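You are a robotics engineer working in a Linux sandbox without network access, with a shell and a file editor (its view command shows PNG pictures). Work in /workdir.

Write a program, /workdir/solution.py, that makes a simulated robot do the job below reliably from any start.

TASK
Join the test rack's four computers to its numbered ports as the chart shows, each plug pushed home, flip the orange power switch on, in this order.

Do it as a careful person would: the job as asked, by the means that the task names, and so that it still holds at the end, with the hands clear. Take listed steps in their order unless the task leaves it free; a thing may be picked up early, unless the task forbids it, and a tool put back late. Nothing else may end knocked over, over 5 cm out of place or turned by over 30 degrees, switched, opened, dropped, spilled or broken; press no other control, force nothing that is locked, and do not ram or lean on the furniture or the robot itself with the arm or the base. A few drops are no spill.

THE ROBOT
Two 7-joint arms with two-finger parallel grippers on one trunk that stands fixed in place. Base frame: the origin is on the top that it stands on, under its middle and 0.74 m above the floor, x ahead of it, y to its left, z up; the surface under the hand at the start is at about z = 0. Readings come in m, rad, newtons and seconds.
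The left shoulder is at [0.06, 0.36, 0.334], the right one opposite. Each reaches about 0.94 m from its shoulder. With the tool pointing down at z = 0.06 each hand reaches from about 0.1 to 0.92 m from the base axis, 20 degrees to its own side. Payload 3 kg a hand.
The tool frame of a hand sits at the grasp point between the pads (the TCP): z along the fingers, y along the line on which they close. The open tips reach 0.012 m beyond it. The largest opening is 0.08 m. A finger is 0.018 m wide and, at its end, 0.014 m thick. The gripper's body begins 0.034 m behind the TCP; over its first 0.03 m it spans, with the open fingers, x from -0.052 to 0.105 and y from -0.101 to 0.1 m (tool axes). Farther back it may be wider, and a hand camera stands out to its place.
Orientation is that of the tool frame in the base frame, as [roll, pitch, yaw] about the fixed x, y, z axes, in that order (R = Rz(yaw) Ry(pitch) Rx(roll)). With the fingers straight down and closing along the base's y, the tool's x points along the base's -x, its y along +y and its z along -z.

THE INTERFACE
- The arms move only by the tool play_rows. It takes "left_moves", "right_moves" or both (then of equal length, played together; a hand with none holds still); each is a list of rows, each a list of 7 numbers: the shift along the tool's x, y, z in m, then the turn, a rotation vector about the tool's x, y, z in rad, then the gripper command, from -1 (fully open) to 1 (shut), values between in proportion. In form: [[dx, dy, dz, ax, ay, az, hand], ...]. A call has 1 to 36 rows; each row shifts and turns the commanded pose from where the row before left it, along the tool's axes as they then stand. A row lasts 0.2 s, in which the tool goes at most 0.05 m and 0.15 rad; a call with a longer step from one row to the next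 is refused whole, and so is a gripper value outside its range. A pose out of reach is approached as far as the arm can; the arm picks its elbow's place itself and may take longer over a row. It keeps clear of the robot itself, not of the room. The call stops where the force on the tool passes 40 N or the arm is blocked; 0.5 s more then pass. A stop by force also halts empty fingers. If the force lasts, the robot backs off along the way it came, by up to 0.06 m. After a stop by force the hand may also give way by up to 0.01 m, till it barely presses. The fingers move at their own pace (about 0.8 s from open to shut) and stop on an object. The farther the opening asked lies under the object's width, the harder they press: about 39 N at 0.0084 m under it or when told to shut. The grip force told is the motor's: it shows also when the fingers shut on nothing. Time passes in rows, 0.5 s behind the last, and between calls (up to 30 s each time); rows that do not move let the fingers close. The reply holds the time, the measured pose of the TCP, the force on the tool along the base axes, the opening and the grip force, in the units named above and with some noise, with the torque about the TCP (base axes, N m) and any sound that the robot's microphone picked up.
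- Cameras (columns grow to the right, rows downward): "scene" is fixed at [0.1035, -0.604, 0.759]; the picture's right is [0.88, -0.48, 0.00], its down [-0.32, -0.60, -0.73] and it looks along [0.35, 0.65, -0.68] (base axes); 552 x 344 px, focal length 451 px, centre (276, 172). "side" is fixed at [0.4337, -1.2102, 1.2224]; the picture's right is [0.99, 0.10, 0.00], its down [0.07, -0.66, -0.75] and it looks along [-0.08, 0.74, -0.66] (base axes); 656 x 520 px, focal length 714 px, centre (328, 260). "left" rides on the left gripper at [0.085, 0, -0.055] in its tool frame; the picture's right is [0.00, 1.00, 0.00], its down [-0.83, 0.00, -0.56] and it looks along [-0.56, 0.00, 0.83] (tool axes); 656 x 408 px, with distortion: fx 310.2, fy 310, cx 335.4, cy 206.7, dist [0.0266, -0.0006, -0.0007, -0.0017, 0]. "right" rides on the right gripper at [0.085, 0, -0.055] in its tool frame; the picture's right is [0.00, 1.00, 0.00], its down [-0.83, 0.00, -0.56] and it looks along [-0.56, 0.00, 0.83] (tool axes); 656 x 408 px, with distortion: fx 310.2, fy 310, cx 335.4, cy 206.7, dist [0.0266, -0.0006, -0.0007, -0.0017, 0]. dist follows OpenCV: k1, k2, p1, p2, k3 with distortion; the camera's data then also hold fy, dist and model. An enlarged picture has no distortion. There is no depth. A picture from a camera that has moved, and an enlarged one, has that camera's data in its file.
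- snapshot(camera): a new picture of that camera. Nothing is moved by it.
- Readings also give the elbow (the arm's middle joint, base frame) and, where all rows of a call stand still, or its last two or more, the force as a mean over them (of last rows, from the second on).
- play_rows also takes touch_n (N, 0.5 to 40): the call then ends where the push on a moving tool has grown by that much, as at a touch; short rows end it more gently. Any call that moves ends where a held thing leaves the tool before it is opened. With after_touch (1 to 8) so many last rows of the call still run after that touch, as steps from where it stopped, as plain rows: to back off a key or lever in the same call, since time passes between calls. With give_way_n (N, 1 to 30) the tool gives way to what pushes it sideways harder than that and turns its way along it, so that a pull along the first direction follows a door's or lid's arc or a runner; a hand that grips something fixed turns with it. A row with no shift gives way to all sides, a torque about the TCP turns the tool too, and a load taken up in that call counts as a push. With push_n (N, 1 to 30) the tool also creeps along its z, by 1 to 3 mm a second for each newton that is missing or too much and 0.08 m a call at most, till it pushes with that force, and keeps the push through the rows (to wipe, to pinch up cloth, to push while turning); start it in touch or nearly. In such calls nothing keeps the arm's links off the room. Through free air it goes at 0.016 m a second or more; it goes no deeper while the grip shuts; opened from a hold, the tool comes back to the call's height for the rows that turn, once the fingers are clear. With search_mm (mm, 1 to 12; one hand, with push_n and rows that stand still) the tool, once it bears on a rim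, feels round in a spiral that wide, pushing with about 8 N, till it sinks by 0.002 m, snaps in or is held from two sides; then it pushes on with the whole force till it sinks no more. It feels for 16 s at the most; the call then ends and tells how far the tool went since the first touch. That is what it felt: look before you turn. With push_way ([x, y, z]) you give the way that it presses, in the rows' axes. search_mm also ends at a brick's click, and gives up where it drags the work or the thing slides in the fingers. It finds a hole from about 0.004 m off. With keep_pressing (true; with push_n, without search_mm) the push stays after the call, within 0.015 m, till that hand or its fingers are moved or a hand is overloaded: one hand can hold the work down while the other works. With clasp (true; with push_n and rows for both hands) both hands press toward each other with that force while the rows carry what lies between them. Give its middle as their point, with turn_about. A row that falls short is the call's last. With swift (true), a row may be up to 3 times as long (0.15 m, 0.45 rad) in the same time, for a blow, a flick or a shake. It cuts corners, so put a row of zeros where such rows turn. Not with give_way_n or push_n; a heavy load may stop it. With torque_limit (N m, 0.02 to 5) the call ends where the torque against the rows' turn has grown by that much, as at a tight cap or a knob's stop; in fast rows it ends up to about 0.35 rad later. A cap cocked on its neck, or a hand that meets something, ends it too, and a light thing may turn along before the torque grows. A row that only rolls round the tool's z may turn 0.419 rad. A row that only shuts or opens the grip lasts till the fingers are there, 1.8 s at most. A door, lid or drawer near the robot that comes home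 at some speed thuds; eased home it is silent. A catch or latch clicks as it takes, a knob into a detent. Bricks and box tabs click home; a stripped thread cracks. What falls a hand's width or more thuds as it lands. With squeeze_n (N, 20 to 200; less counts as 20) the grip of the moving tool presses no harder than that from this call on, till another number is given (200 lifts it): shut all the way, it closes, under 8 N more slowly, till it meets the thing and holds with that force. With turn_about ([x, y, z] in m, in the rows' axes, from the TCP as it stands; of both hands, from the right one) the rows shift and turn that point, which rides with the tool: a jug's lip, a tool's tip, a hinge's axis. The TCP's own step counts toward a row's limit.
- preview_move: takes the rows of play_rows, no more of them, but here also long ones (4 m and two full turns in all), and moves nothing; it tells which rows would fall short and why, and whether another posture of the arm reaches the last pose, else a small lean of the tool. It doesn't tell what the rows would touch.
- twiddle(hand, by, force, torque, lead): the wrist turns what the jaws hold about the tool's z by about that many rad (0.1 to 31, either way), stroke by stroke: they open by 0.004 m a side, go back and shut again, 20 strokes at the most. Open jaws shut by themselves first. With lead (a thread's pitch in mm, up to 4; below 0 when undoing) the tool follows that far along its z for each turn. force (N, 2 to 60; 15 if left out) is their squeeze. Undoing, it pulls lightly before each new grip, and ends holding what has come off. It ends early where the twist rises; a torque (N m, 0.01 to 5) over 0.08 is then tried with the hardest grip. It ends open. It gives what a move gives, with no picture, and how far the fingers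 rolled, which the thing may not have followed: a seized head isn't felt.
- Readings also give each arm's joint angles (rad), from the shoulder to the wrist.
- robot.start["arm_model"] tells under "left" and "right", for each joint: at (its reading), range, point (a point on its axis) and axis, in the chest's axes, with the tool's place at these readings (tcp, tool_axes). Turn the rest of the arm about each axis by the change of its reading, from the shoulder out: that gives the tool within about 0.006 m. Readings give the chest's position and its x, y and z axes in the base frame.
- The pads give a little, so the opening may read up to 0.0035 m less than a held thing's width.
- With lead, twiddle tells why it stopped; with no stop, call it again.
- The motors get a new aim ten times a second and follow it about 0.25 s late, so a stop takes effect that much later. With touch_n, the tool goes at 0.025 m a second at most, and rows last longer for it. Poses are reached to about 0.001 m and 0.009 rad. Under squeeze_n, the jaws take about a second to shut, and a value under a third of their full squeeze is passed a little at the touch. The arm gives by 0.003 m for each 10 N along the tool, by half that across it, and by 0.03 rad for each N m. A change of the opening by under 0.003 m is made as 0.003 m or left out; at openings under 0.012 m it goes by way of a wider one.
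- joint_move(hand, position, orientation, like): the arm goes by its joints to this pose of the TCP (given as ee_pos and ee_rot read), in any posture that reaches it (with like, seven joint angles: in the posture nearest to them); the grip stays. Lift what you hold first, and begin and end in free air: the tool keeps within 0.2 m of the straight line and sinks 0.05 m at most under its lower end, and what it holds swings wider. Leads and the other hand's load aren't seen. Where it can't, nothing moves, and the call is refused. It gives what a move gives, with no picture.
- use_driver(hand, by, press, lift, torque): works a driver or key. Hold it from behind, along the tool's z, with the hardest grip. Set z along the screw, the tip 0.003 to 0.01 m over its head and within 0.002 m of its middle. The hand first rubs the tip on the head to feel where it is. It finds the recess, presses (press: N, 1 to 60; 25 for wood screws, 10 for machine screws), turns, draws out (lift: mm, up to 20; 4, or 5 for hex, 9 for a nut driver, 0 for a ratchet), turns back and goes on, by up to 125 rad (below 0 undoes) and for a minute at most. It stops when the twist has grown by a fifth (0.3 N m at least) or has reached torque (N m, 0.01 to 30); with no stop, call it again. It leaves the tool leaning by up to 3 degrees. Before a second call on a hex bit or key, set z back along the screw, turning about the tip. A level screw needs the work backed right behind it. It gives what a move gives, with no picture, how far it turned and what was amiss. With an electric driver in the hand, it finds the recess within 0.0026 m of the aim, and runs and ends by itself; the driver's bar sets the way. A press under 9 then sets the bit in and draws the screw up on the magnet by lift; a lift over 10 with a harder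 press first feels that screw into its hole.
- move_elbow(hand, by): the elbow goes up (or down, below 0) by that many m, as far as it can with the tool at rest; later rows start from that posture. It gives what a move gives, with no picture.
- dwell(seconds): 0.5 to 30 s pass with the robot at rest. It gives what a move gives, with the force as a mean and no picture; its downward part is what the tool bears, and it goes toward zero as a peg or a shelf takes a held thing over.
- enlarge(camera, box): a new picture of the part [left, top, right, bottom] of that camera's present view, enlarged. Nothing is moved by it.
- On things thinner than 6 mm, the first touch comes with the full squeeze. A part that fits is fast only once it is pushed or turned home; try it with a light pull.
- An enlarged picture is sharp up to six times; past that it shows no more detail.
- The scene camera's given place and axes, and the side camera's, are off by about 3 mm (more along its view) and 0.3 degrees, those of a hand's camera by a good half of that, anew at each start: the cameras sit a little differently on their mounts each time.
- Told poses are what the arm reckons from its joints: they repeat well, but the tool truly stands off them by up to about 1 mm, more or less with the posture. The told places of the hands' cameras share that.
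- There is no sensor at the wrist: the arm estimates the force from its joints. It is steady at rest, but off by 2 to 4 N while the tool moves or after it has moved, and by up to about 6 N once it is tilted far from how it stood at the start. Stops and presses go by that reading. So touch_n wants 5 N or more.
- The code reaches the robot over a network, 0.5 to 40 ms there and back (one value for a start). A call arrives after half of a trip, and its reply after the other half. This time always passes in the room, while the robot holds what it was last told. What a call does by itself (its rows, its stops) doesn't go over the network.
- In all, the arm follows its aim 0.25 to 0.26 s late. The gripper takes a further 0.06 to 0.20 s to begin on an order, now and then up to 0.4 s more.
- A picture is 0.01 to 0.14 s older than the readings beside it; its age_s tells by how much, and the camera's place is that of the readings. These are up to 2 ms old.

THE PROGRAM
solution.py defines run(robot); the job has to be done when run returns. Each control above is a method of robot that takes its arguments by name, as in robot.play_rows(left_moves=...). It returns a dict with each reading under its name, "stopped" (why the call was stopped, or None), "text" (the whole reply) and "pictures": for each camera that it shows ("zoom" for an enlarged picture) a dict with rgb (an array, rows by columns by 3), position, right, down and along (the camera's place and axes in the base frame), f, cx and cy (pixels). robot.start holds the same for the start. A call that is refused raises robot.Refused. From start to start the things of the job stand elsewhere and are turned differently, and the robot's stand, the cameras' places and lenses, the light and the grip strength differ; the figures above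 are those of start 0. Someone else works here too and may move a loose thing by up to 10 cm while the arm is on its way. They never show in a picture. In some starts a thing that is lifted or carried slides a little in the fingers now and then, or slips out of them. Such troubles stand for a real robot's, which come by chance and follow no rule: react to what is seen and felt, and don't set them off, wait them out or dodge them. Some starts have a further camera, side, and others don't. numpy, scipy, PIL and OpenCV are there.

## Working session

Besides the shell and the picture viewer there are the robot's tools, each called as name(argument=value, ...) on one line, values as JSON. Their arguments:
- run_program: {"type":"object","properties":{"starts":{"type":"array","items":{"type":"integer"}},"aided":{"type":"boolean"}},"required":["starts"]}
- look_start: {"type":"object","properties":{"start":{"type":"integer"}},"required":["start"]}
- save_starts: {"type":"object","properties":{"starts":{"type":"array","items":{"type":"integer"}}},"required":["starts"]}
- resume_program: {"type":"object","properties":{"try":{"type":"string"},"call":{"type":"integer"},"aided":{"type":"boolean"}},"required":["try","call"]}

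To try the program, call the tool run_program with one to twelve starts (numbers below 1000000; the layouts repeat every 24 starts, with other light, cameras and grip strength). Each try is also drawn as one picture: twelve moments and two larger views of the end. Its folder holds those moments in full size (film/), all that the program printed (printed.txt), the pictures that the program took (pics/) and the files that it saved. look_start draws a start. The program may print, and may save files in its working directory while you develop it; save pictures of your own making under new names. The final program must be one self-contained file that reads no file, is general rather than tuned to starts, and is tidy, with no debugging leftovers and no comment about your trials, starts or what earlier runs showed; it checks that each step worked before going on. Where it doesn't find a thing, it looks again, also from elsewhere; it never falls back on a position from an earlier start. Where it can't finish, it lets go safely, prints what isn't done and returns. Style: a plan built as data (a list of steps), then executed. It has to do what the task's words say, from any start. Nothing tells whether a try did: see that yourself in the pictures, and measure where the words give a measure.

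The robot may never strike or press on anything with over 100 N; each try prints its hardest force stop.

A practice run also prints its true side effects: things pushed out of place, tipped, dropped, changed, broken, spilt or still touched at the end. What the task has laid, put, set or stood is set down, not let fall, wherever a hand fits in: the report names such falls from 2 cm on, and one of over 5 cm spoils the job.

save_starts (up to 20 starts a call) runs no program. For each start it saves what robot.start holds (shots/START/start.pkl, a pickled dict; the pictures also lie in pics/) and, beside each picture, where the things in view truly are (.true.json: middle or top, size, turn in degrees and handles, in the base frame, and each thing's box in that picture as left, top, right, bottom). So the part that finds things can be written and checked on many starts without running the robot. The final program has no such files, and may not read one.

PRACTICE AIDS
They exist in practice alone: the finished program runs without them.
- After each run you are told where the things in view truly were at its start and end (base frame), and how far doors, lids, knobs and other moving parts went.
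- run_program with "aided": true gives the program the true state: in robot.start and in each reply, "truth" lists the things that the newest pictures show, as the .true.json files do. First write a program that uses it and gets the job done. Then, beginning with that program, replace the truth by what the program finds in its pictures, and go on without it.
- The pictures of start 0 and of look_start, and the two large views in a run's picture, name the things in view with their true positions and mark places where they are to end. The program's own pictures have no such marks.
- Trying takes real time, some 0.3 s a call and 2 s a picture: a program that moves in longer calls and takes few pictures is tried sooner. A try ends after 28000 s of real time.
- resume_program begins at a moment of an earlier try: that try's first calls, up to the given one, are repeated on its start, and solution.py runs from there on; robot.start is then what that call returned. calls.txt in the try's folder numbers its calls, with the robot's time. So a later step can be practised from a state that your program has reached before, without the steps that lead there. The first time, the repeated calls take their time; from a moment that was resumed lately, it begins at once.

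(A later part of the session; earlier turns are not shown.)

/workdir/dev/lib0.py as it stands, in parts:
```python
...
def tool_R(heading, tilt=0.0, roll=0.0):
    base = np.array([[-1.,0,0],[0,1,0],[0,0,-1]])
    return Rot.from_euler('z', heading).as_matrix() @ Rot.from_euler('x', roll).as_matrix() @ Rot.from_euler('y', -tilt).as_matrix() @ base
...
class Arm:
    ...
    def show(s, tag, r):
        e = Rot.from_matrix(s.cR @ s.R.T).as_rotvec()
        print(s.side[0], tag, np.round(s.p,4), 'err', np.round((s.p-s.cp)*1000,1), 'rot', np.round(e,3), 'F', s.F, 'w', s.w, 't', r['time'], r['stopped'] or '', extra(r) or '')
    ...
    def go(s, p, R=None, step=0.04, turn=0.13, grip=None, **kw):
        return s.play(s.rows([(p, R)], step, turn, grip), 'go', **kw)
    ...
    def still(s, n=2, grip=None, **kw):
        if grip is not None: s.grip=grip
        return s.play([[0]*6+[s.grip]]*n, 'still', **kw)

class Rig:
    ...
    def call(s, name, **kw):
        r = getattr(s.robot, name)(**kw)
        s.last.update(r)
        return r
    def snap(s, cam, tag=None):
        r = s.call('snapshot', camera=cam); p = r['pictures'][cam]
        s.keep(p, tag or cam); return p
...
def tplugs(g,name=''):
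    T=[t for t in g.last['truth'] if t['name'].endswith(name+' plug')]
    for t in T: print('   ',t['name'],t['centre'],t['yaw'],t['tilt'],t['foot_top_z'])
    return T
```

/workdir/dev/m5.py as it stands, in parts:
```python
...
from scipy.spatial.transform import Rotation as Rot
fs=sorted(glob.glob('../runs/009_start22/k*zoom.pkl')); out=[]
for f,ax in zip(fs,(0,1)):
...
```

```bash
cd /workdir/dev; cat > lib1.py <<'E'
def rod(a,t):
    K=np.array([[0,-a[2],a[1]],[a[2],0,-a[0]],[-a[1],a[0],0]]); return np.eye(3)+np.sin(t)*K+(1-np.cos(t))*K@K
class Kin:
    def __init__(s,start,side):
        m=start['arm_model'][side]; C=np.array(start['chest axes']).T; c=np.array(start['chest position'])
        s.q0=np.array(m['at']); s.ax=np.array(m['axis'])@C.T; s.ax/=np.linalg.norm(s.ax,axis=1)[:,None]
        s.pt=np.array(m['point'])@C.T+c; s.tcp=C@m['tcp']+c; s.R0=C@np.array(m['tool_axes']).T
        s.lo,s.hi=np.array(m['range']).T; s.sg=1 if side=='left' else -1
    def fk(s,q):
        R=np.eye(3); t=np.zeros(3); A=[];P=[]
        for i in range(7):
            A.append(R@s.ax[i]); P.append(R@s.pt[i]+t)
            Q=rod(s.ax[i],q[i]-s.q0[i]); t=t+R@(s.pt[i]-Q@s.pt[i]); R=R@Q
        p=R@s.tcp+t; A=np.array(A);P=np.array(P)
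        return p,R@s.R0,np.r_[np.cross(A,p-P).T,0.3*A.T],P
    def ik(s,q,p,R,fix=None,it=25):
        q=np.array(q,float)
        for k in range(it):
            pp,RR,J,P=s.fk(q); e=np.r_[p-pp,0.3*Rot.from_matrix(R@RR.T).as_rotvec()]
            if np.linalg.norm(e)<3e-4: return q
            if fix is not None: J[:,fix]=0
            d=J.T@np.linalg.solve(J@J.T+1e-5*np.eye(6),e); d*=min(1,0.5/abs(d).max()); q=np.clip(q+d,s.lo,s.hi)
    def cost(s,q):
        m=np.minimum(q-s.lo,s.hi-q); _,_,J,P=s.fk(q)
        return np.sum(0.05/(m+0.01))+0.1*q[4]**2+0.3*q[2]**2+0.004/np.linalg.svd(J)[1][-1]
    def posture(s,p,R):
        p=np.array(p); reach=np.arctan2(p[1]-s.pt[0][1],p[0]-s.pt[0][0]); out=[]
        h=np.arctan2(-R[1,0],-R[0,0])
        for j5 in np.arange(-2.4,2.41,0.3):
            j7=(s.sg*(h-reach)-j5+3.9)%(2*np.pi)-3.9
            q=s.ik([-s.sg*reach,0.3,0,2.5,j5,0.3,np.clip(j7,s.lo[6],s.hi[6])],p,R,fix=4)
            if q is not None: out.append((s.cost(q),q))
        return min(out,key=lambda c:c[0])[1] if out else None
def jmove(A,p,R):
    q=A.kin.posture(p,R)
    t0=A.rig.last['time']
    r=A.rig.call('joint_move',hand=A.side,position=list(map(float,p)),orientation=list(map(float,Rot.from_matrix(R).as_euler('xyz'))),like=list(map(float,q)))
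    A.cp,A.cR=np.array(p,float),R
    A.show('jmove',r); print('    like',np.round(q,2),'got',np.round(r[A.side+'_joint angles'],2),'dt',round(r['time']-t0,1))
def head(t): return (np.radians(t['yaw']+90)+np.pi)%(2*np.pi)-np.pi
E
cat > e9.py <<'E'
def look(g,A,y,name):
    jmove(A,[0.33,y,0.2],tool_R(0,-0.55)); g.snap(A.side,'top')
    return sorted(tplugs(g,name),key=lambda t:-t['centre'][0])
def drag(g,A,t,tilt,to,turn,depth):
    c=np.array(t['centre']); R=tool_R(0,tilt)
    edge=R@[0.009,0,0.012] if tilt>0.05 else R@[0,0,0.012]
    p=c+[0.002,0,0.006]-edge
    jmove(A,p+[0,0,0.08],R); A.go(p+[0,0,0.006],grip=1)
    A.go(p-[0,0,0.003],step=0.003,touch_n=5); A.still(2)
    p=A.p-[0,0,depth]; A.go(p); A.still(2)
    g.snap(A.side,'press')
    for k in (0.25,0.5,1):
        A.go(p+np.array(to)*k,tool_R(turn*k*k,tilt),step=0.005,turn=0.05)
        g.snap(A.side,'drag'); tplugs(g,W)
    A.go(A.cp+[0,0,0.08])
def run(robot):
    global W
    g = Rig(robot); L, R = g.L, g.Rr
    for A in (L,R): A.kin=Kin(robot.start,A.side); A.go([min(A.p[0],0.45),A.p[1],A.p[2]],tool_R(0))
    W='yellow'
    T=look(g,R,0.1,W)
    drag(g,R,T[1],0.0,[-0.06,-0.03,0],0.6,0.001)
    T=look(g,R,0.1,W)
    drag(g,R,T[0],0.35,[-0.06,0.0,0],0.4,0.001)
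    T=look(g,R,0.1,W)
    W='blue'
    T=look(g,R,-0.03,W)
    drag(g,R,T[0],0.35,[-0.04,0.05,0],-0.4,0.0)
    T=look(g,R,-0.03,W)
    jmove(R,[0.4,-0.3,0.25],tool_R(0))
    jmove(L,[0.3,0.2,0.2],tool_R(0,-0.55))
    jmove(L,[0.24,0.305,0.08],tool_R(-1.55,0.1))
    L.go([0.24,0.305,0.03]); print(g.last['left_joint angles'])
    L.go([0.24,0.305,0.08]); print(g.last['left_joint angles'])
    jmove(L,[0.36,0.28,0.08],tool_R(0,0.1))
    L.go([0.38,0.28,0.056]); print(g.last['left_joint angles'])
    L.go([0.36,0.28,0.1]); print(g.last['left_joint angles'])
    jmove(L,[0.2,0.16,0.08],tool_R(-2.1,0.1))
    jmove(L,[0.36,0.0,0.08],tool_R(0,0.1))
E
cat lib0.py lib1.py e9.py > ../solution.py
```

```text
(no output)
```

run_program(starts=[14], aided=true)

```text
start 14: the program crashed; ended at 58 s after 57 calls; force stops 0; side effects: none; picture: runs/011_start14/film.png
truly, at the start (base frame, m): red patch lead middle [0.235, 0.212, 0.003]; red plug middle [0.198, 0.09, 0.006], turned 173.0 degrees; red plug middle [0.241, 0.084, 0.006], turned 173.0 degrees; yellow patch lead middle [0.371, 0.265, 0.003]; yellow plug middle [0.347, 0.139, 0.006], turned 179.0 degrees; yellow plug middle [0.391, 0.138, 0.006], turned 179.0 degrees; green patch lead middle [0.171, -0.139, 0.003]; green plug middle [0.183, -0.012, 0.006], turned -15.0 degrees; green plug middle [0.225, -0.024, 0.006], turned -16.0 degrees; blue patch lead middle [0.329, -0.135, 0.003]; blue plug middle [0.31, -0.008, 0.006], turned -1.0 degrees; blue plug middle [0.354, -0.01, 0.006], turned -2.0 degrees; orange power switch middle [0.436, -0.071, 0.089], slid to 0.0 (shut 0.0, open 0.016); patch chart middle [0.627, -0.085, 0.187], turned -97.0 degrees
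truly, at the end (base frame, m): red patch lead middle [0.235, 0.212, 0.003]; red plug middle [0.198, 0.09, 0.006], turned 173.0 degrees; red plug middle [0.241, 0.084, 0.006], turned 173.0 degrees; yellow patch lead middle [0.359, 0.261, 0.003]; yellow plug middle [0.322, 0.132, 0.006], turned 175.0 degrees; yellow plug middle [0.391, 0.138, 0.006], turned 179.0 degrees; green patch lead middle [0.171, -0.139, 0.003]; green plug middle [0.183, -0.012, 0.006], turned -15.0 degrees; green plug middle [0.225, -0.024, 0.006], turned -16.0 degrees; blue patch lead middle [0.329, -0.135, 0.003]; blue plug middle [0.31, -0.008, 0.006], turned -1.0 degrees; blue plug middle [0.352, -0.009, 0.006], turned -1.0 degrees; orange power switch middle [0.436, -0.071, 0.089], slid to 0.0 (shut 0.0, open 0.016); air station hood middle [0.325, -0.37, 0.032], turned -90.0 degrees; air station base middle [0.325, -0.37, 0.024], turned -90.0 degrees; scrap tray middle [0.44, -0.462, 0.011], turned -90.0 degrees
truly, parts that move: orange power switch slides from 0 (shut) to 16 (open) mm: 0 at the start, 0 to 0 on the way, 0 at the end
  1.2 -1.5] w 0.0 t 44.0  
r go [0.3494 0.003  0.0266] err [-0.7  0.6  0.2] rot [ 0.001 -0.001  0.001] F [ 1.2 -0.3 -1.8] w 0.0 t 45.4  
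    blue plug [0.31, -0.008, 0.006] -1.0 90 [0.0, 0.012]
    blue plug [0.352, -0.009, 0.006] -1.0 90 [0.0, 0.012]
r go [0.3394 0.0161 0.0264] err [-0.7  1.2  0. ] rot [ 0.001 -0.004 -0.002] F [ 0.2  2.8 -1.6] w 0.0 t 46.7  
    blue plug [0.31, -0.008, 0.006] -1.0 90 [0.0, 0.012]
    blue plug [0.352, -0.009, 0.006] -1.0 90 [0.0, 0.012]
r go [0.3197 0.0404 0.0261] err [-0.4  0.5 -0.3] rot [-0.001 -0.005 -0.   ] F [-1.2 -0.5 -2.2] w 0.0 t 48.7  
    blue plug [0.31, -0.008, 0.006] -1.0 90 [0.0, 0.012]
    blue plug [0.352, -0.009, 0.006] -1.0 90 [0.0, 0.012]
r go [0.3199 0.0399 0.1063] err [-0.2 -0.  -0.1] rot [-0.003 -0.004 -0.003] F [-0.2 -1.2 -1.8] w 0.0 t 49.6  
r jmove [ 0.3299 -0.0307  0.2005] err [-0.1 -0.7  0.5] rot [-0.     0.     0.001] F [-1.2  2.1 -2.1] w 0.0 t 53.7  
    like [-0.21  0.12  0.96  2.34  0.3   1.16  0.59] got [-0.18  0.11  0.93  2.34  0.31  1.17  0.58] dt 4.1
    blue plug [0.31, -0.008, 0.006] -1.0 90 [0.0, 0.012]
    blue plug [0.352, -0.009, 0.006] -1.0 90 [0.0, 0.012]
r jmove [ 0.4001 -0.3002  0.2496] err [ 0.1 -0.2 -0.4] rot [-0.002  0.001  0.002] F [-0.6  2.  -1.1] w 0.0 t 56.0  
    like [ 0.17 -0.52  0.    2.81 -0.    0.85  0.17] got [ 0.17 -0.52  0.    2.82  0.    0.84  0.17] dt 2.3
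l jmove [0.2999 0.2001 0.2   ] err [-0.1  0.1  0. ] rot [-0.003  0.002 -0.002] F [0.9 1.6 2. ] w 0.0799 t 57.4  
    like [ 0.22 -0.27  0.24  2.7   0.3   1.23  0.25] got [ 0.21 -0.27  0.25  2.7   0.3   1.23  0.26] dt 1.4
Traceback (most recent call last):
  File "solution.py", line 155, in run
    jmove(L,[0.24,0.305,0.08],tool_R(-1.55,0.1))
    ~~~~~^^^^^^^^^^^^^^^^^^^^^^^^^^^^^^^^^^^^^^^
  File "solution.py", line 120, in jmove
    r=A.rig.call('joint_move',hand=A.side,position=list(map(float,p)),orientation=list(map(float,Rot.from_matrix(R).as_euler('xyz'))),like=list(map(float,q)))
  File "solution.py", line 60, in call
    r = getattr(s.robot, name)(**kw)
Refused: it found no way there; nothing moved
```

```bash
cd /workdir; cut -c1-200 runs/011_start14/printed.txt | grep -v "^r go.*rot.*XXX" | sed 's/rot \[[^]]*\]//' | head -62
```

```text
l go [0.4503 0.3051 0.4388] err [ 0.3 -0.1 -0.2]  F [-0.9  1.4 -0.7] w 0.0799 t 1.7  
r go [ 0.4499 -0.2187  0.4428] err [-0.1  0.  -0.7]  F [-0.4 -0.1 -2.8] w 0.0799 t 2.8  
r jmove [0.3295 0.1003 0.1993] err [-0.5  0.3 -0.7]  F [-0.3  0.5 -0.8] w 0.0799 t 4.9  
    like [0.46 0.35 0.48 2.   0.3  1.18 0.77] got [0.49 0.34 0.45 2.   0.31 1.18 0.77] dt 2.1
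    yellow plug [0.347, 0.139, 0.006] 179.0 90 [0.0, 0.012]
    yellow plug [0.391, 0.138, 0.006] 179.0 90 [0.0, 0.012]
r jmove [0.3491 0.1389 0.1043] err [ 0.1 -0.1  0.3]  F [-1.7 -0.4 -0.6] w 0.0799 t 6.7  
    like [ 1.05  0.44  0.    2.12 -0.    0.58  1.05] got [ 1.03  0.44  0.02  2.12 -0.01  0.59  1.05] dt 1.8
r go [0.3487 0.1392 0.0298] err [-0.3  0.2 -0.2]  F [ 0.1  0.3 -0.9] w 0.0 t 8.1  
r go [0.3489 0.1392 0.0243] err [-0.1  0.2  3.3]  F [-1.  -0.2 -0.5] w 0.0 t 9.4 stopped in row 3 (right hand): the force on the tool changed by as much as was asked; the com
r still [0.3489 0.1391 0.0243] err [ 0.  -0.1  0. ]  F [-0.8 -0.1 -0.6] w 0.0 t 10.4  
r go [0.3489 0.1392 0.0242] err [0.  0.1 0.9]  F [-1.5 -0.9  1.9] w 0.0 t 11.1  
r still [0.3489 0.1392 0.0242] err [0.  0.1 0.9]  F [-1.5 -0.9  1.7] w 0.0 t 12.0  
r go [0.3342 0.1314 0.0243] err [ 0.3 -0.2  1. ]  F [-0.3  0.8  1.4] w 0.0 t 13.4  
    yellow plug [0.339, 0.136, 0.006] 178.0 90 [0.0, 0.012]
    yellow plug [0.391, 0.138, 0.006] 179.0 90 [0.0, 0.012]
r go [0.3193 0.1243 0.0245] err [0.4 0.2 1.2]  F [1.  0.5 0.9] w 0.0 t 14.8  
    yellow plug [0.33, 0.134, 0.006] 175.0 90 [0.0, 0.012]
    yellow plug [0.391, 0.138, 0.006] 179.0 90 [0.0, 0.012]
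r go [0.2889 0.1091 0.023 ] err [ 0.   0.  -0.3]  F [-0.6  0.8 -0.5] w 0.0 t 17.1  
    yellow plug [0.322, 0.132, 0.006] 175.0 90 [0.0, 0.012]
    yellow plug [0.391, 0.138, 0.006] 179.0 90 [0.0, 0.012]
r go [0.2886 0.1087 0.1034] err [-0.3 -0.4  0.1]  F [-0.6 -0.2 -3.3] w 0.0 t 18.1  
r jmove [0.3301 0.1001 0.2   ] err [0.1 0.1 0. ]  F [-0.5  0.3 -2.5] w 0.0 t 19.8  
    like [0.46 0.35 0.48 2.   0.3  1.18 0.77] got [0.47 0.35 0.47 2.   0.3  1.18 0.77] dt 1.7
    yellow plug [0.322, 0.132, 0.006] 175.0 90 [0.0, 0.012]
    yellow plug [0.391, 0.138, 0.006] 179.0 90 [0.0, 0.012]
r jmove [0.3978 0.1382 0.1065] err [0.5 0.2 0.1]  F [-0.7  0.7 -0.2] w 0.0 t 21.8  
    like [ 1.11  0.46 -0.12  2.12 -0.6   0.44  1.54] got [ 1.1   0.46 -0.11  2.12 -0.6   0.44  1.54] dt 2.0
r go [0.3971 0.1384 0.0328] err [-0.2  0.4  0.4]  F [-0.7  0.1 -2. ] w 0.0 t 22.8  
r go [0.3972 0.1381 0.0276] err [-0.1  0.1  4.2]  F [-0.6  0.7 -0.2] w 0.0 t 24.0 stopped in row 3 (right hand): the force on the tool changed by as much as was asked; the co
r still [0.3973 0.138  0.0277] err [ 0.1 -0.1  0.1]  F [-0.5  0.5 -0.6] w 0.0 t 24.9  
r go [0.3974 0.1381 0.0277] err [0.1 0.1 1. ]  F [-0.6  0.2  1.9] w 0.0 t 25.6  
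r still [0.3974 0.1381 0.0276] err [0.1 0.1 0.9]  F [-0.5  0.2  2. ] w 0.0 t 26.5  
r go [0.3823 0.1378 0.0269] err [ 0.  -0.2  0.2]  F [-1.8  1.8 -1.6] w 0.0 t 27.9  
    yellow plug [0.322, 0.132, 0.006] 175.0 90 [0.0, 0.012]
    yellow plug [0.391, 0.138, 0.006] 179.0 90 [0.0, 0.012]
r go [0.3672 0.138  0.027 ] err [-0.1  0.   0.3]  F [-1.4  1.2 -1. ] w 0.0 t 29.3  
    yellow plug [0.322, 0.132, 0.006] 175.0 90 [0.0, 0.012]
    yellow plug [0.391, 0.138, 0.006] 179.0 90 [0.0, 0.012]
r go [0.3379 0.1376 0.027 ] err [ 0.6 -0.4  0.3]  F [-0.7  2.7 -2. ] w 0.0 t 31.0  
    yellow plug [0.322, 0.132, 0.006] 175.0 90 [0.0, 0.012]
    yellow plug [0.391, 0.138, 0.006] 179.0 90 [0.0, 0.012]
r go [0.3369 0.138  0.1069] err [-0.4  0.   0.2]  F [-2.8  2.  -1.5] w 0.0 t 32.0  
r jmove [0.3298 0.0997 0.2   ] err [-0.2 -0.3  0. ]  F [ 1.6  2.  -2. ] w 0.0 t 34.2  
    like [0.46 0.35 0.48 2.   0.3  1.18 0.77] got [0.46 0.34 0.48 2.01 0.3  1.18 0.77] dt 2.2
    yellow plug [0.322, 0.132, 0.006] 175.0 90 [0.0, 0.012]
    yellow plug [0.391, 0.138, 0.006] 179.0 90 [0.0, 0.012]
r jmove [ 0.3297 -0.0301  0.1997] err [-0.3 -0.1 -0.3]  F [-0.5  0.9 -1.7] w 0.0 t 36.0  
    like [-0.21  0.12  0.96  2.34  0.3   1.16  0.59] got [-0.18  0.11  0.93  2.34  0.31  1.17  0.58] dt 1.8
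    blue plug [0.31, -0.008, 0.006] -1.0 90 [0.0, 0.012]
    blue plug [0.354, -0.01, 0.006] -2.0 90 [0.0, 0.012]
r jmove [ 0.3607 -0.0098  0.1062] err [ 0.4  0.2 -0.2]  F [-2.5  1.9 -2.1] w 0.0 t 39.1  
    like [ 1.25  0.19 -0.42  2.58 -0.9   0.23  1.71] got [ 1.24  0.19 -0.42  2.58 -0.91  0.23  1.72] dt 3.1
r go [ 0.3607 -0.0101  0.0329] err [ 0.4 -0.1  0.5]  F [-1.9  0.6 -2.3] w 0.0 t 40.1  
r go [ 0.3608 -0.0107  0.0265] err [ 0.5 -0.7  3.1]  F [-2.   0.7 -2.9] w 0.0 t 41.4 stopped in row 3 (right hand): the force on the tool changed by as much as was asked; the co
r still [ 0.3601 -0.0101  0.0264] err [-0.7  0.6 -0.1]  F [-1.2  0.6 -1.6] w 0.0 t 42.3  
r go [ 0.3593 -0.0094  0.0268] err [-0.8  0.7  0.4]  F [-0.6  1.2 -1.5] w 0.0 t 43.1  
r still [ 0.3593 -0.0094  0.0268] err [-0.8  0.7  0.4]  F [-0.6  1.2 -1.5] w 0.0 t 44.0  
r go [0.3494 0.003  0.0266] err [-0.7  0.6  0.2]  F [ 1.2 -0.3 -1.8] w 0.0 t 45.4  
    blue plug [0.31, -0.008, 0.006] -1.0 90 [0.0, 0.012]
    blue plug [0.352, -0.009, 0.006] -1.0 90 [0.0, 0.012]
```

```bash
cd /workdir/dev; cat > e10.py <<'E'
def look(g,A,y,name):
    jmove(A,[0.33,y,0.2],tool_R(0,-0.55)); g.snap(A.side,'top')
    return sorted(tplugs(g,name),key=lambda t:-t['centre'][0])
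def E(x,y,z,R): return np.array([x,y,z])-R@[0.009,0,0.012]
def rake(g,A,x,y,tilt,to,depth,tilt2=0.25,turn=0):
    R=tool_R(0,tilt)
    jmove(A,E(x,y,0.08,R),R); A.go(E(x,y,0.018,R),grip=1)
    A.go(E(x,y,0.002,R),step=0.002,touch_n=5); A.still(2)
    e=A.p+R@[0.009,0,0.012]; print('  edge',np.round(e,4))
    z=e[2]-(depth if e[2]>0.009 else 0)
    A.go(E(x,y,z,R)); A.still(2); g.snap(A.side,'press')
    A.go(E(x-0.02,y,z,R),step=0.004); g.snap(A.side,'drag'); tplugs(g,W)
    if to<x-0.02:
        R=tool_R(turn,tilt2); A.go(E(to,y,z,R),R,step=0.005,turn=0.05); g.snap(A.side,'drag'); tplugs(g,W)
    A.go(A.cp+[0.003,0,0.08])
def run(robot):
    global W
    g = Rig(robot); L, R = g.L, g.Rr
    for A in (L,R): A.kin=Kin(robot.start,A.side); A.go([min(A.p[0],0.45),A.p[1],A.p[2]],tool_R(0))
    for p,h in [((0.241,0.305,0.014),-89),((0.285,0.306,0.014),-89),((0.233,0.295,0.014),-73),((0.241,0.233,0.014),-87),((0.199,0.169,0.014),-119),((0.168,0.098,0.014),-111),((0.175,0.017,0.014),-64),((0.15,0.1,0.014),-90)]:
        Q=tool_R(np.radians(h),0.05)
        r=robot.preview_move(left_moves=[[*map(float,L.R.T@(np.array(p)-L.p)),*map(float,Rot.from_matrix(L.R.T@Q).as_rotvec()),0.3]])
        print(p,h,r['text'][:400])
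    for p,h in [((0.156,-0.081,0.014),104),((0.183,-0.012,0.014),75),((0.15,0,0.014),90)]:
        Q=tool_R(np.radians(h),0.05)
        r=robot.preview_move(right_moves=[[*map(float,R.R.T@(np.array(p)-R.p)),*map(float,Rot.from_matrix(R.R.T@Q).as_rotvec()),0.3]])
        print(p,h,r['text'][:400])
    W='yellow'
    T=look(g,R,0.1,W)
    a,b=[t['centre'] for t in T]
    rake(g,R,b[0]+0.011,b[1],0.3,0.272,0)
    T=look(g,R,0.1,W)
    rake(g,R,a[0]+0.003,a[1],0.5,1,0.0025)
    T=look(g,R,0.1,W); a=T[0]['centre']
    rake(g,R,min(a[0]+0.0095,0.393),a[1],0.5,0.312,0.0025)
    T=look(g,R,0.1,W)
    for tilt in (0.7,0.9):
        Q=tool_R(0,tilt); jmove(R,[0.38,0.045,0.1],Q); R.go([0.38,0.045,0.02],step=0.004,touch_n=5); R.still(2); print('TILT',tilt,R.p)
        R.go([0.38,0.045,0.1])
    for y in (0.16,0.06):
        Q=tool_R(0,0); jmove(R,[0.421,y,0.12],Q); R.go([0.421,y,0.08],step=0.003,touch_n=5); R.still(2); print('TOP',R.p)
        R.go([0.421,y,0.12])
    W='blue'
    T=look(g,R,-0.03,W)
    a,b=[t['centre'] for t in T]
    rake(g,R,b[0]+0.011,b[1]-0.012,0.3,0.285,0,turn=-0.4)
    rake(g,R,a[0]+0.011,a[1]-0.012,0.4,0.325,0,turn=-0.5)
    T=look(g,R,-0.03,W)
    y=0.015-0.0865+0.0005
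    Q=tool_R(0,0.1); jmove(R,[0.415,y,0.13],Q); R.go([0.415,y,0.099],step=0.005); g.snap('right','sw')
    for x in (0.42,0.425,0.43,0.435,0.44):
        R.go([x,y,0.099],step=0.002,touch_n=15); R.still(2); g.snap('right','sw'); print([t['centre'] for t in g.last['truth'] if 'switch' in t['name']])
    R.go([0.42,y,0.13])
    look(g,R,y,W)
E
cat lib0.py lib1.py e10.py > ../solution.py
```

```text
(no output)
```

run_program(starts=[14], aided=true)

```text
start 14: the program crashed; ended at 68 s after 60 calls; force stops 2, the hardest at 44 N; side effects: none; picture: runs/012_start14/film.png
truly, at the start (base frame, m): red patch lead middle [0.235, 0.212, 0.003]; red plug middle [0.198, 0.09, 0.006], turned 173.0 degrees; red plug middle [0.241, 0.084, 0.006], turned 173.0 degrees; yellow patch lead middle [0.371, 0.265, 0.003]; yellow plug middle [0.347, 0.139, 0.006], turned 179.0 degrees; yellow plug middle [0.391, 0.138, 0.006], turned 179.0 degrees; green patch lead middle [0.171, -0.139, 0.003]; green plug middle [0.183, -0.012, 0.006], turned -15.0 degrees; green plug middle [0.225, -0.024, 0.006], turned -16.0 degrees; blue patch lead middle [0.329, -0.135, 0.003]; blue plug middle [0.31, -0.008, 0.006], turned -1.0 degrees; blue plug middle [0.354, -0.01, 0.006], turned -2.0 degrees; orange power switch middle [0.436, -0.071, 0.089], slid to 0.0 (shut 0.0, open 0.016); patch chart middle [0.627, -0.085, 0.187], turned -97.0 degrees
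truly, at the end (base frame, m): red patch lead middle [0.235, 0.212, 0.003]; red plug middle [0.198, 0.09, 0.006], turned 173.0 degrees; red plug middle [0.241, 0.085, 0.006], turned 174.0 degrees; yellow patch lead middle [0.343, 0.267, 0.003]; yellow plug middle [0.266, 0.161, 0.006], turned 149.0 degrees; yellow plug middle [0.3, 0.15, 0.006], turned 147.0 degrees; green patch lead middle [0.171, -0.139, 0.003]; green plug middle [0.183, -0.012, 0.006], turned -15.0 degrees; green plug middle [0.225, -0.024, 0.006], turned -16.0 degrees; blue patch lead middle [0.329, -0.135, 0.003]; blue plug middle [0.31, -0.008, 0.006], turned -1.0 degrees; blue plug middle [0.354, -0.01, 0.006], turned -2.0 degrees; orange power switch middle [0.436, -0.071, 0.089], slid to 0.0 (shut 0.0, open 0.016); patch chart middle [0.627, -0.085, 0.187], turned -97.0 degrees; air station hood middle [0.325, -0.37, 0.032], turned -90.0 degrees; air station base middle [0.325, -0.37, 0.024], turned -90.0 degrees
truly, parts that move: orange power switch slides from 0 (shut) to 16 (open) mm: 0 at the start, 0 to 0 on the way, 0 at the end
 plug [0.266, 0.161, 0.006] 149.0 90 [0.0, 0.012]
    yellow plug [0.3, 0.15, 0.006] 147.0 90 [0.0, 0.012]
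r go [0.3201 0.138  0.1012] err [-0.7 -1.  -0.6] rot [ 0.002 -0.001 -0.001] F [-0.4  2.3 -3.4] w 0.0 t 54.2  ['stops so far: 2, the hardest at 44 N']
r jmove [0.3304 0.0999 0.2002] err [ 0.4 -0.1  0.2] rot [ 0.001 -0.003 -0.002] F [-2.   0.8 -1.3] w 0.0 t 56.3  ['stops so far: 2, the hardest at 44 N']
    like [0.46 0.35 0.48 2.   0.3  1.18 0.77] got [0.46 0.35 0.48 2.   0.3  1.19 0.77] dt 2.1
    yellow plug [0.266, 0.161, 0.006] 149.0 90 [0.0, 0.012]
    yellow plug [0.3, 0.15, 0.006] 147.0 90 [0.0, 0.012]
r jmove [0.3798 0.0456 0.1003] err [-0.2  0.6  0.3] rot [ 0.    -0.     0.002] F [-1.1  2.1 -1.3] w 0.0 t 60.1  ['stops so far: 2, the hardest at 44 N']
    like [ 2.22  0.82 -1.05  2.52  0.3  -0.01  1.1 ] got [ 2.23  0.82 -1.04  2.52  0.34 -0.01  1.07] dt 3.8
r go [0.38   0.0449 0.0311] err [ 0.  -0.1 11.1] rot [-0.    -0.002  0.003] F [-0.2  3.9 -2.6] w 0.0 t 65.5  ["right hand out of reach, approached as far as the arm can: row 18 (row 18: the arm would meet the robot's body; short by 0.004 m and 0.0 rad)", 'stops so far: 2, the hardest at 44 N']
r still [0.38   0.045  0.0312] err [ 0.   0.  11.2] rot [-0.    -0.002  0.003] F [-0.2  3.9 -2.6] w 0.0 t 66.5  ['stops so far: 2, the hardest at 44 N']
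TILT 0.7 [0.38   0.045  0.0312]
r go [0.38   0.0448 0.1102] err [ 0.  -0.2 10.2] rot [-0.    -0.004  0.001] F [-0.3  3.1 -3.4] w 0.0 t 67.5  ['stops so far: 2, the hardest at 44 N']
Traceback (most recent call last):
  File "solution.py", line 161, in run
    Q=tool_R(0,tilt); jmove(R,[0.38,0.045,0.1],Q); R.go([0.38,0.045,0.02],step=0.004,touch_n=5); R.still(2); print('TILT',tilt,R.p)
                      ~~~~~^^^^^^^^^^^^^^^^^^^^^^
  File "solution.py", line 120, in jmove
    r=A.rig.call('joint_move',hand=A.side,position=list(map(float,p)),orientation=list(map(float,Rot.from_matrix(R).as_euler('xyz'))),like=list(map(float,q)))
  File "solution.py", line 60, in call
    r = getattr(s.robot, name)(**kw)
Refused: it found no way there; nothing moved
```

```bash
cd /workdir; cat runs/012_start14/printed.txt | grep -v "like \[\|jmove" | sed 's/rot \[[^]]*\]//; s/stopped in row.*/STOP/' | cut -c1-330 | head -150
```

```text
l go [0.4502 0.3057 0.438 ] err [ 0.2  0.5 -1. ]  F [-0.8  1.3 -0.5] w 0.0799 t 1.7  
r go [ 0.4501 -0.2186  0.4437] err [0.1 0.2 0.2]  F [ 0.1 -0.9 -2. ] w 0.0799 t 3.0  
(0.241, 0.305, 0.014) -89 left hand would fall short: row 1 (row 1: the arm would meet the robot's body; short by 0.168 m and 0.541 rad; no clear posture reaches the last pose from here; it does with the tool turned by [0.0, 0.262, -0.017] rad about the base axes)
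(0.285, 0.306, 0.014) -89 every row is in reach
(0.233, 0.295, 0.014) -73 left hand would fall short: row 1 (row 1: joint 4 at its end (1 is at the shoulder); short by 0.179 m and 0.471 rad; another posture of the arm reaches the last pose)
(0.241, 0.233, 0.014) -87 left hand would fall short: row 1 (row 1: joint 4 at its end (1 is at the shoulder); short by 0.139 m and 0.436 rad; another posture of the arm reaches the last pose)
(0.199, 0.169, 0.014) -119 left hand would fall short: row 1 (row 1: joint 4 at its end (1 is at the shoulder); short by 0.147 m and 0.593 rad; another posture of the arm reaches the last pose)
(0.168, 0.098, 0.014) -111 every row is in reach
(0.175, 0.017, 0.014) -64 every row is in reach
(0.15, 0.1, 0.014) -90 every row is in reach
(0.156, -0.081, 0.014) 104 every row is in reach
(0.183, -0.012, 0.014) 75 every row is in reach
(0.15, 0, 0.014) 90 every row is in reach
    yellow plug [0.347, 0.139, 0.006] 179.0 90 [0.0, 0.012]
    yellow plug [0.391, 0.138, 0.006] 179.0 90 [0.0, 0.012]
r go [0.3626 0.1389 0.0322] err [-0.5 -0.1  0.1]  F [ 0.1  0.5 -1.3] w 0.0 t 9.2  
r go [0.3631 0.1386 0.0166] err [ 0.  -0.4  0.5]  F [-1.7  0.8 -0.6] w 0.0 t 11.3  
r still [0.3628 0.1387 0.0159] err [-0.3 -0.3 -0.2]  F [-1.9  1.3 -1.7] w 0.0 t 12.2  
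  edge [0.3577 0.1387 0.0018]
r go [0.3629 0.1388 0.016 ] err [-0.2 -0.2  0.1]  F [-1.8  1.3 -1.6] w 0.0 t 12.9  
r still [0.3629 0.1388 0.016 ] err [-0.2 -0.2  0.1]  F [-1.8  1.3 -1.6] w 0.0 t 13.9  
r go [0.3424 0.1386 0.0164] err [-0.7 -0.4  0.5]  F [ 0.3  0.8 -1.4] w 0.0 t 15.6  
    yellow plug [0.326, 0.14, 0.006] 170.0 90 [0.0, 0.012]
    yellow plug [0.391, 0.138, 0.006] 179.0 90 [0.0, 0.012]
r go [0.2772 0.1392 0.0158] err [-0.6  0.2  0.2]  F [ 0.1  0.4 -1.8] w 0.0 t 19.0  
    yellow plug [0.266, 0.161, 0.006] 149.0 90 [0.0, 0.012]
    yellow plug [0.391, 0.138, 0.006] 179.0 90 [0.0, 0.012]
r go [0.2803 0.1391 0.0962] err [-0.5  0.1  0.6]  F [-1.2  0.9 -2. ] w 0.0 t 20.2  
    yellow plug [0.266, 0.161, 0.006] 149.0 90 [0.0, 0.012]
    yellow plug [0.391, 0.138, 0.006] 179.0 90 [0.0, 0.012]
r go [0.4006 0.1185 0.0776] err [  4.5 -19.5  44.8]  F [-0.4  2.1 -0.7] w 0.0 t 26.2 STOP
r go [0.3984 0.1369 0.0274] err [ 2.3 -1.1 10.6]  F [-2.6  0.3 -1.8] w 0.0 t 32.5 STOP
r still [0.398  0.136  0.0273] err [-0.4 -0.9 -0.1]  F [-1.9  0.9 -0.4] w 0.0 t 33.4  ['stops so far: 2, the hardest at 44 N']
  edge [0.3959 0.136  0.0125]
r go [0.3971 0.1368 0.0272] err [ 1.  -1.2  2.4]  F [-0.3 -2.2  7. ] w 0.0 t 34.1  ['stops so far: 2, the hardest at 44 N']
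r still [0.3971 0.1369 0.0272] err [ 1.  -1.1  2.4]  F [-0.2 -2.   6.9] w 0.0 t 35.1  ['stops so far: 2, the hardest at 44 N']
r go [0.3764 0.1382 0.0271] err [0.3 0.2 2.3]  F [-0.3  1.6  2.4] w 0.0 t 36.8  ['stops so far: 2, the hardest at 44 N']
    yellow plug [0.266, 0.161, 0.006] 149.0 90 [0.0, 0.012]
    yellow plug [0.373, 0.139, 0.006] 175.0 91 [0.0, 0.012]
r go [0.3787 0.1372 0.1048] err [-0.4 -0.8  0. ]  F [-0.6  0.5 -2.3] w 0.0 t 38.0  ['stops so far: 2, the hardest at 44 N']
    yellow plug [0.266, 0.161, 0.006] 149.0 90 [0.0, 0.012]
    yellow plug [0.373, 0.139, 0.006] 174.0 90 [0.0, 0.012]
r go [0.3845 0.1397 0.0336] err [-0.1  0.7  0.8]  F [-1.1  1.9 -3.6] w 0.0 t 44.1  ['stops so far: 2, the hardest at 44 N']
r go [0.3849 0.1395 0.0229] err [0.3 0.5 6.1]  F [-2.6  1.6 -1.6] w 0.0 t 46.1 STOP
r still [0.3848 0.1394 0.0228] err [-0.1 -0.1 -0.1]  F [-2.7  1.6 -1.6] w 0.0 t 47.0  ['stops so far: 2, the hardest at 44 N']
  edge [0.3827 0.1394 0.008 ]
r go [0.3844 0.1381 0.0228] err [-0.2 -0.9  0. ]  F [-2.5  2.9 -1.6] w 0.0 t 47.8  ['stops so far: 2, the hardest at 44 N']
r still [0.3845 0.1382 0.0228] err [-0.1 -0.8  0. ]  F [-2.4  2.9 -1.6] w 0.0 t 48.7  ['stops so far: 2, the hardest at 44 N']
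r go [0.3647 0.139  0.0229] err [0.1 0.  0.1]  F [ 0.3  1.  -0.8] w 0.0 t 50.5  ['stops so far: 2, the hardest at 44 N']
    yellow plug [0.266, 0.161, 0.006] 149.0 90 [0.0, 0.012]
    yellow plug [0.351, 0.141, 0.006] 166.0 90 [0.0, 0.012]
r go [0.3175 0.1386 0.0215] err [-0.3 -0.4 -0.3]  F [-0.9  1.1 -1.8] w 0.0 t 53.0  ['stops so far: 2, the hardest at 44 N']
    yellow plug [0.266, 0.161, 0.006] 149.0 90 [0.0, 0.012]
    yellow plug [0.3, 0.15, 0.006] 147.0 90 [0.0, 0.012]
r go [0.3201 0.138  0.1012] err [-0.7 -1.  -0.6]  F [-0.4  2.3 -3.4] w 0.0 t 54.2  ['stops so far: 2, the hardest at 44 N']
    yellow plug [0.266, 0.161, 0.006] 149.0 90 [0.0, 0.012]
    yellow plug [0.3, 0.15, 0.006] 147.0 90 [0.0, 0.012]
r go [0.38   0.0449 0.0311] err [ 0.  -0.1 11.1]  F [-0.2  3.9 -2.6] w 0.0 t 65.5  ["right hand out of reach, approached as far as the arm can: row 18 (row 18: the arm would meet the robot's body; short by 0.004 m and 0.0 rad)", 'stops so far: 2, the hardest at 44 N']
r still [0.38   0.045  0.0312] err [ 0.   0.  11.2]  F [-0.2  3.9 -2.6] w 0.0 t 66.5  ['stops so far: 2, the hardest at 44 N']
TILT 0.7 [0.38   0.045  0.0312]
r go [0.38   0.0448 0.1102] err [ 0.  -0.2 10.2]  F [-0.3  3.1 -3.4] w 0.0 t 67.5  ['stops so far: 2, the hardest at 44 N']
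Traceback (most recent call last):
  File "solution.py", line 161, in run
    r=A.rig.call('joint_move',hand=A.side,position=list(map(float,p)),orientation=list(map(float,Rot.from_matrix(R).as_euler('xyz'))),like=list(map(float,q)))
  File "solution.py", line 60, in call
    r = getattr(s.robot, name)(**kw)
Refused: it found no way there; nothing moved
```

View /workdir/start0/pics/000_side.png

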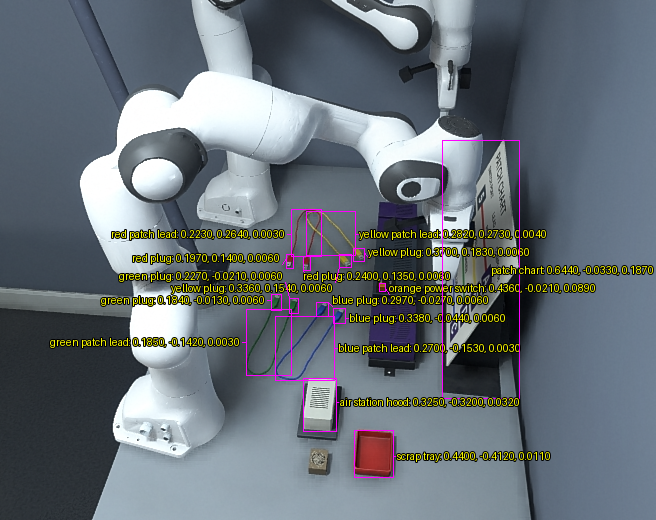

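```bash
cd /workdir/dev; cat mont.py; ls ../runs/00[3-9]*/k*zoom* ../runs/010*/k*zoom* 2>/dev/null | tr '\n' ' ' | sed 's#../runs/##g'; python3 mont.py ../tmp/a.png 2 ../runs/010_start0/k002_zoom.pkl ../runs/010_start0/k014_zoom.pkl ../runs/010_start1/k014_zoom.pkl ../runs/010_start0/k013_right.pkl
```

```text
import sys, numpy as np
from PIL import Image, ImageDraw
out, cols, *fs = sys.argv[1:]
cols=int(cols)
ims=[Image.open(f).convert('RGB') for f in fs]
w=max(i.width for i in ims); h=max(i.height for i in ims)
rows=(len(ims)+cols-1)//cols
M=Image.new('RGB',(w*cols,h*rows))
for k,(i,f) in enumerate(zip(ims,fs)):
    ImageDraw.Draw(i).text((3,3),f.split('/')[-1],fill=(255,255,0))
    M.paste(i,((k%cols)*w,(k//cols)*h))
M.save(out)
003_start0/k002_zoom.pkl 003_start0/k004_zoom.pkl 003_start0/k006_zoom.pkl 004_start0/k001_zoom.pkl 004_start0/k003_zoom.pkl 004_start0/k005_zoom.pkl 004_start0/k007_zoom.pkl 004_start0/k009_zoom.pkl 004_start0/k011_zoom.pkl 004_start0/k013_zoom.pkl 005_start0/k001_zoom.pkl 005_start0/k003_zoom.pkl 005_start0/k005_zoom.pkl 005_start0/k007_zoom.pkl 006_start0/k001_zoom.pkl 006_start0/k003_zoom.pkl 006_start0/k005_zoom.pkl 007_start0/k002_zoom.pkl 007_start0/k003_zoom.pkl 007_start0/k004_zoom.pkl 007_start0/k005_zoom.pkl 007_start0/k006_zoom.pkl 007_start0/k007_zoom.pkl 007_start0/k008_zoom.pkl 007_start0/k009_zoom.pkl 007_start0/k011_zoom.pkl 007_start0/k013_zoom.pkl 007_start0/k015_zoom.pkl 009_start22/k001_zoom.pkl 009_start22/k003_zoom.pkl 010_start0/k002_zoom.pkl 010_start0/k005_zoom.pkl 010_start0/k014_zoom.pkl 010_start1/k002_zoom.pkl 010_start1/k005_zoom.pkl 010_start1/k014_zoom.pkl 010_start1/k017_zoom.pkl Traceback (most recent call last):
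  File "/workdir/dev/mont.py", line 5, in <module>
    ims=[Image.open(f).convert('RGB') for f in fs]
         ~~~~~~~~~~^^^
    raise UnidentifiedImageError(msg)
PIL.UnidentifiedImageError: cannot identify image file '../runs/010_start0/k002_zoom.pkl'
```

View /workdir/tmp/a.png

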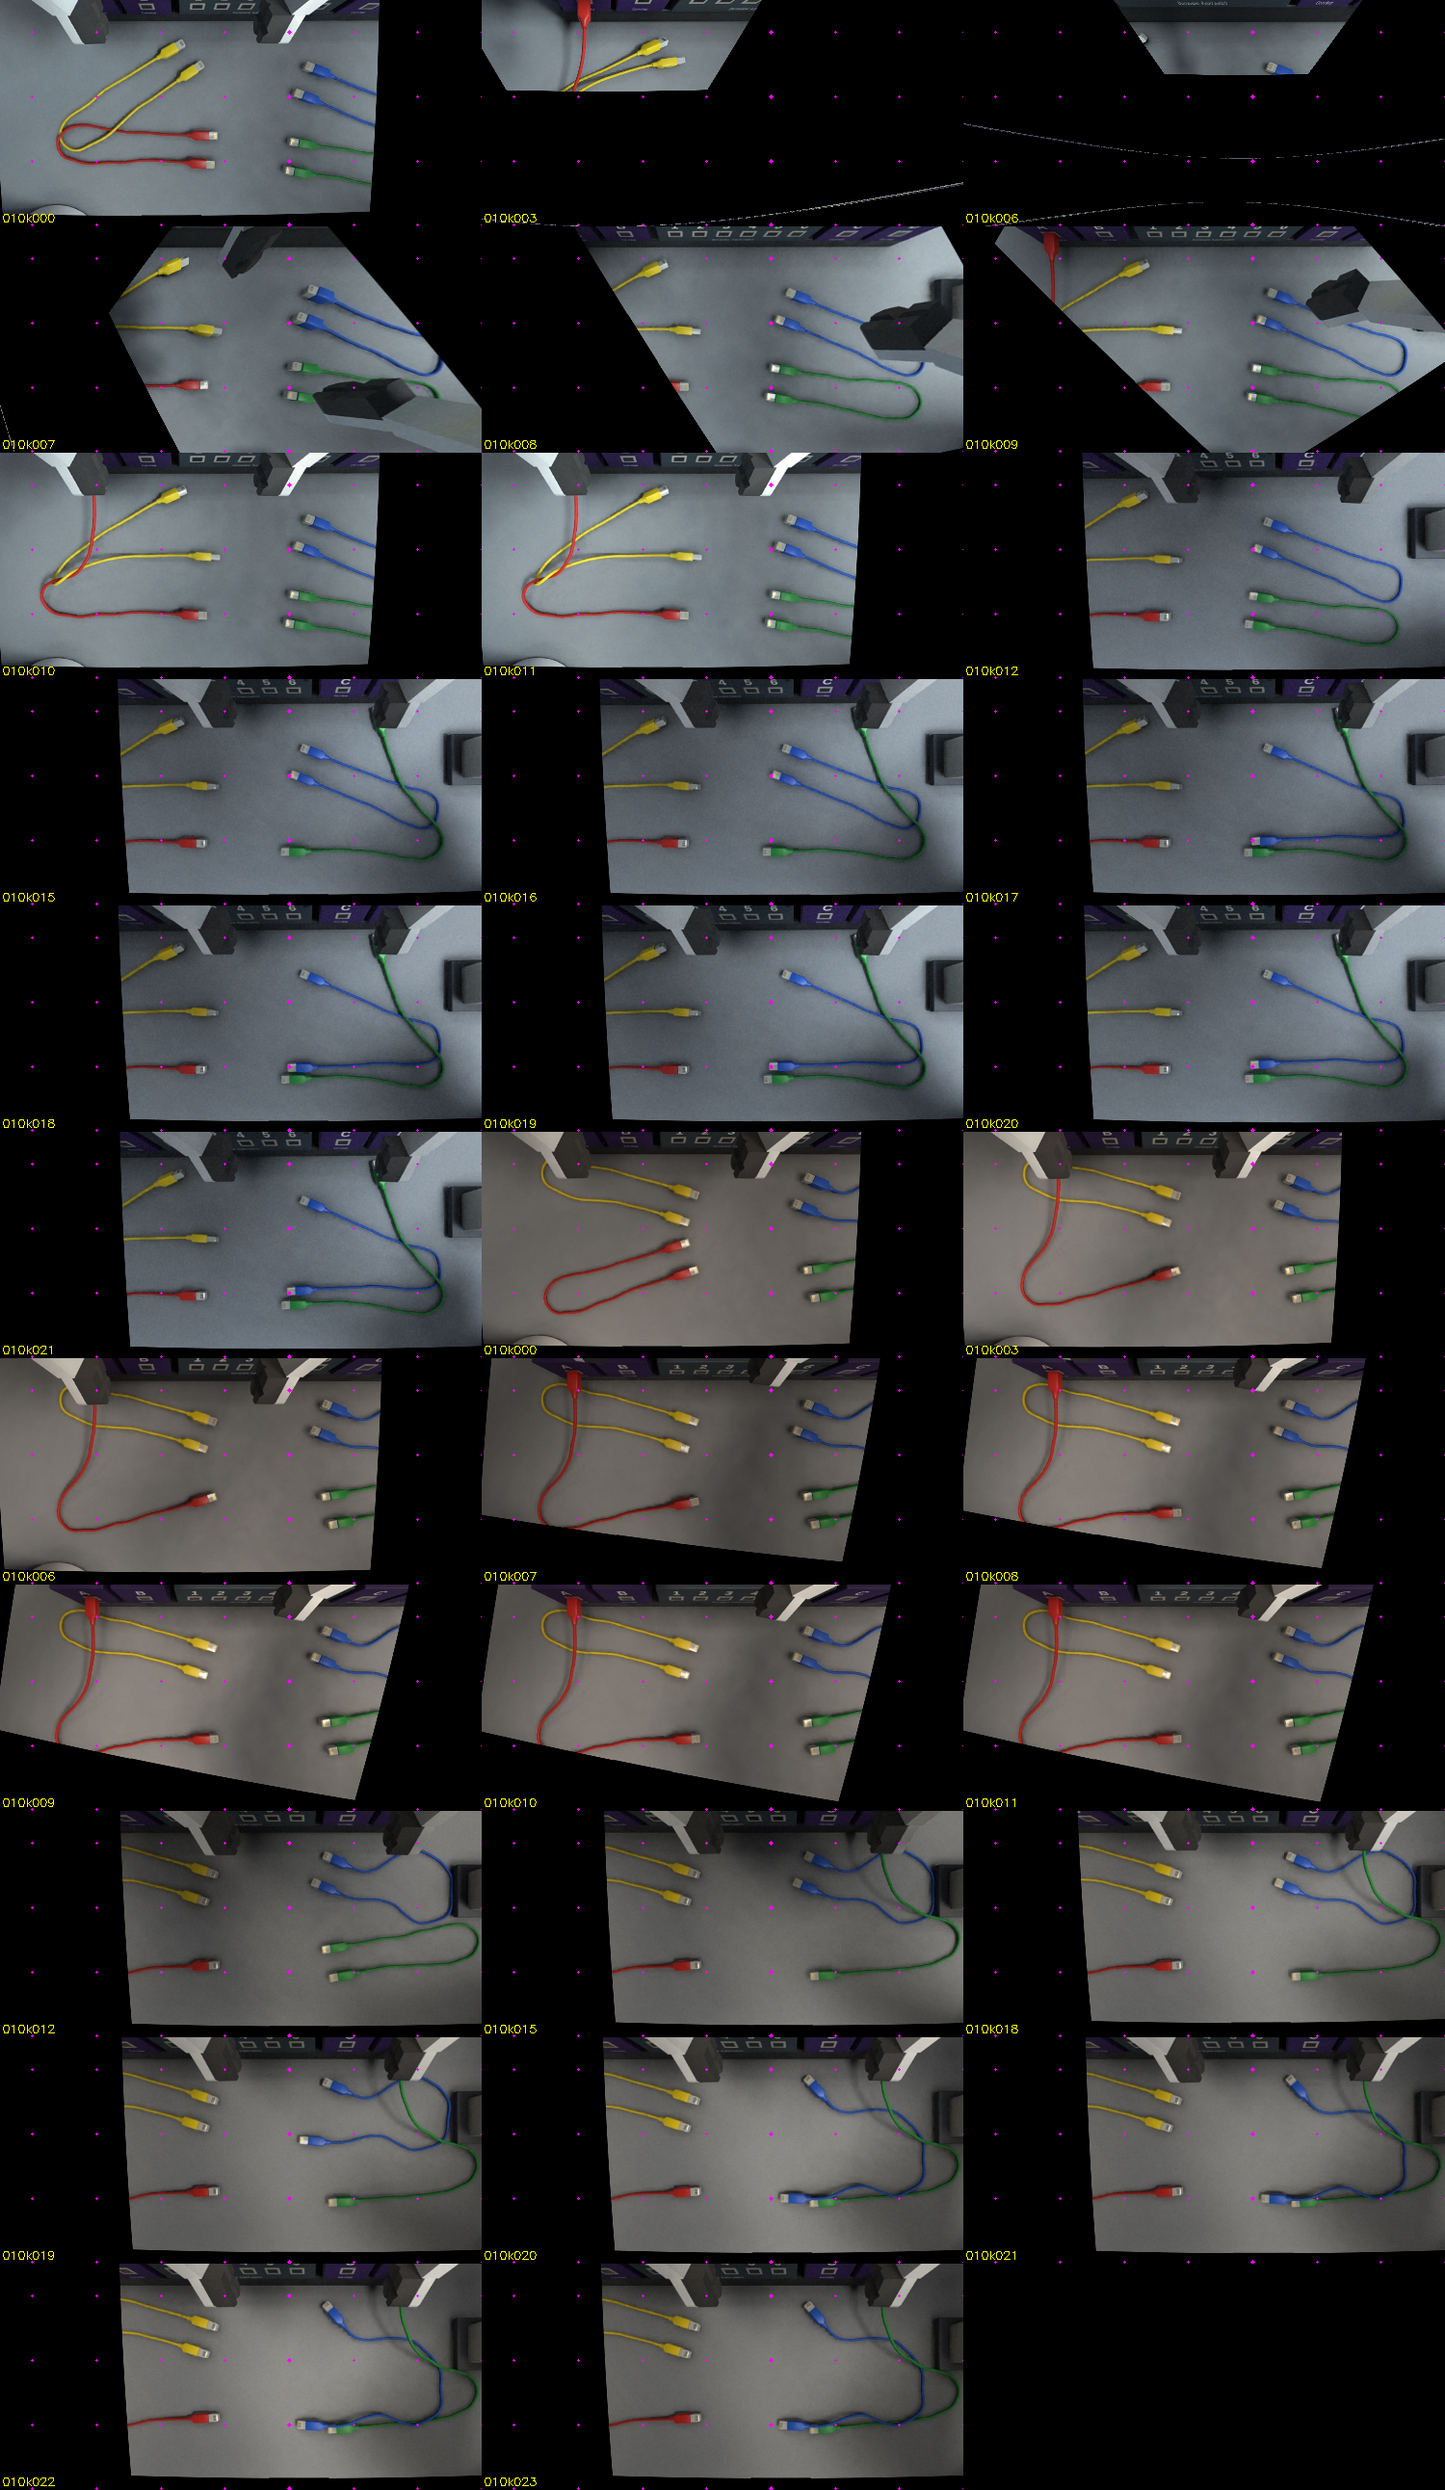

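```bash
cd /workdir/dev; sed -i "s#^ims=.*#import pickle\nims=[Image.fromarray(pickle.load(open(f,'rb'))['pic']['rgb']) if f.endswith('pkl') else Image.open(f).convert('RGB') for f in fs]#" mont.py; python3 mont.py ../tmp/a.png 2 ../runs/010_start0/k002_zoom.pkl ../runs/010_start0/k014_zoom.pkl ../runs/010_start1/k014_zoom.pkl ../runs/010_start0/k013_right.pkl ../runs/007_start0/k003_zoom.pkl ../runs/007_start0/k009_zoom.pkl
```

```text
(no output)
```

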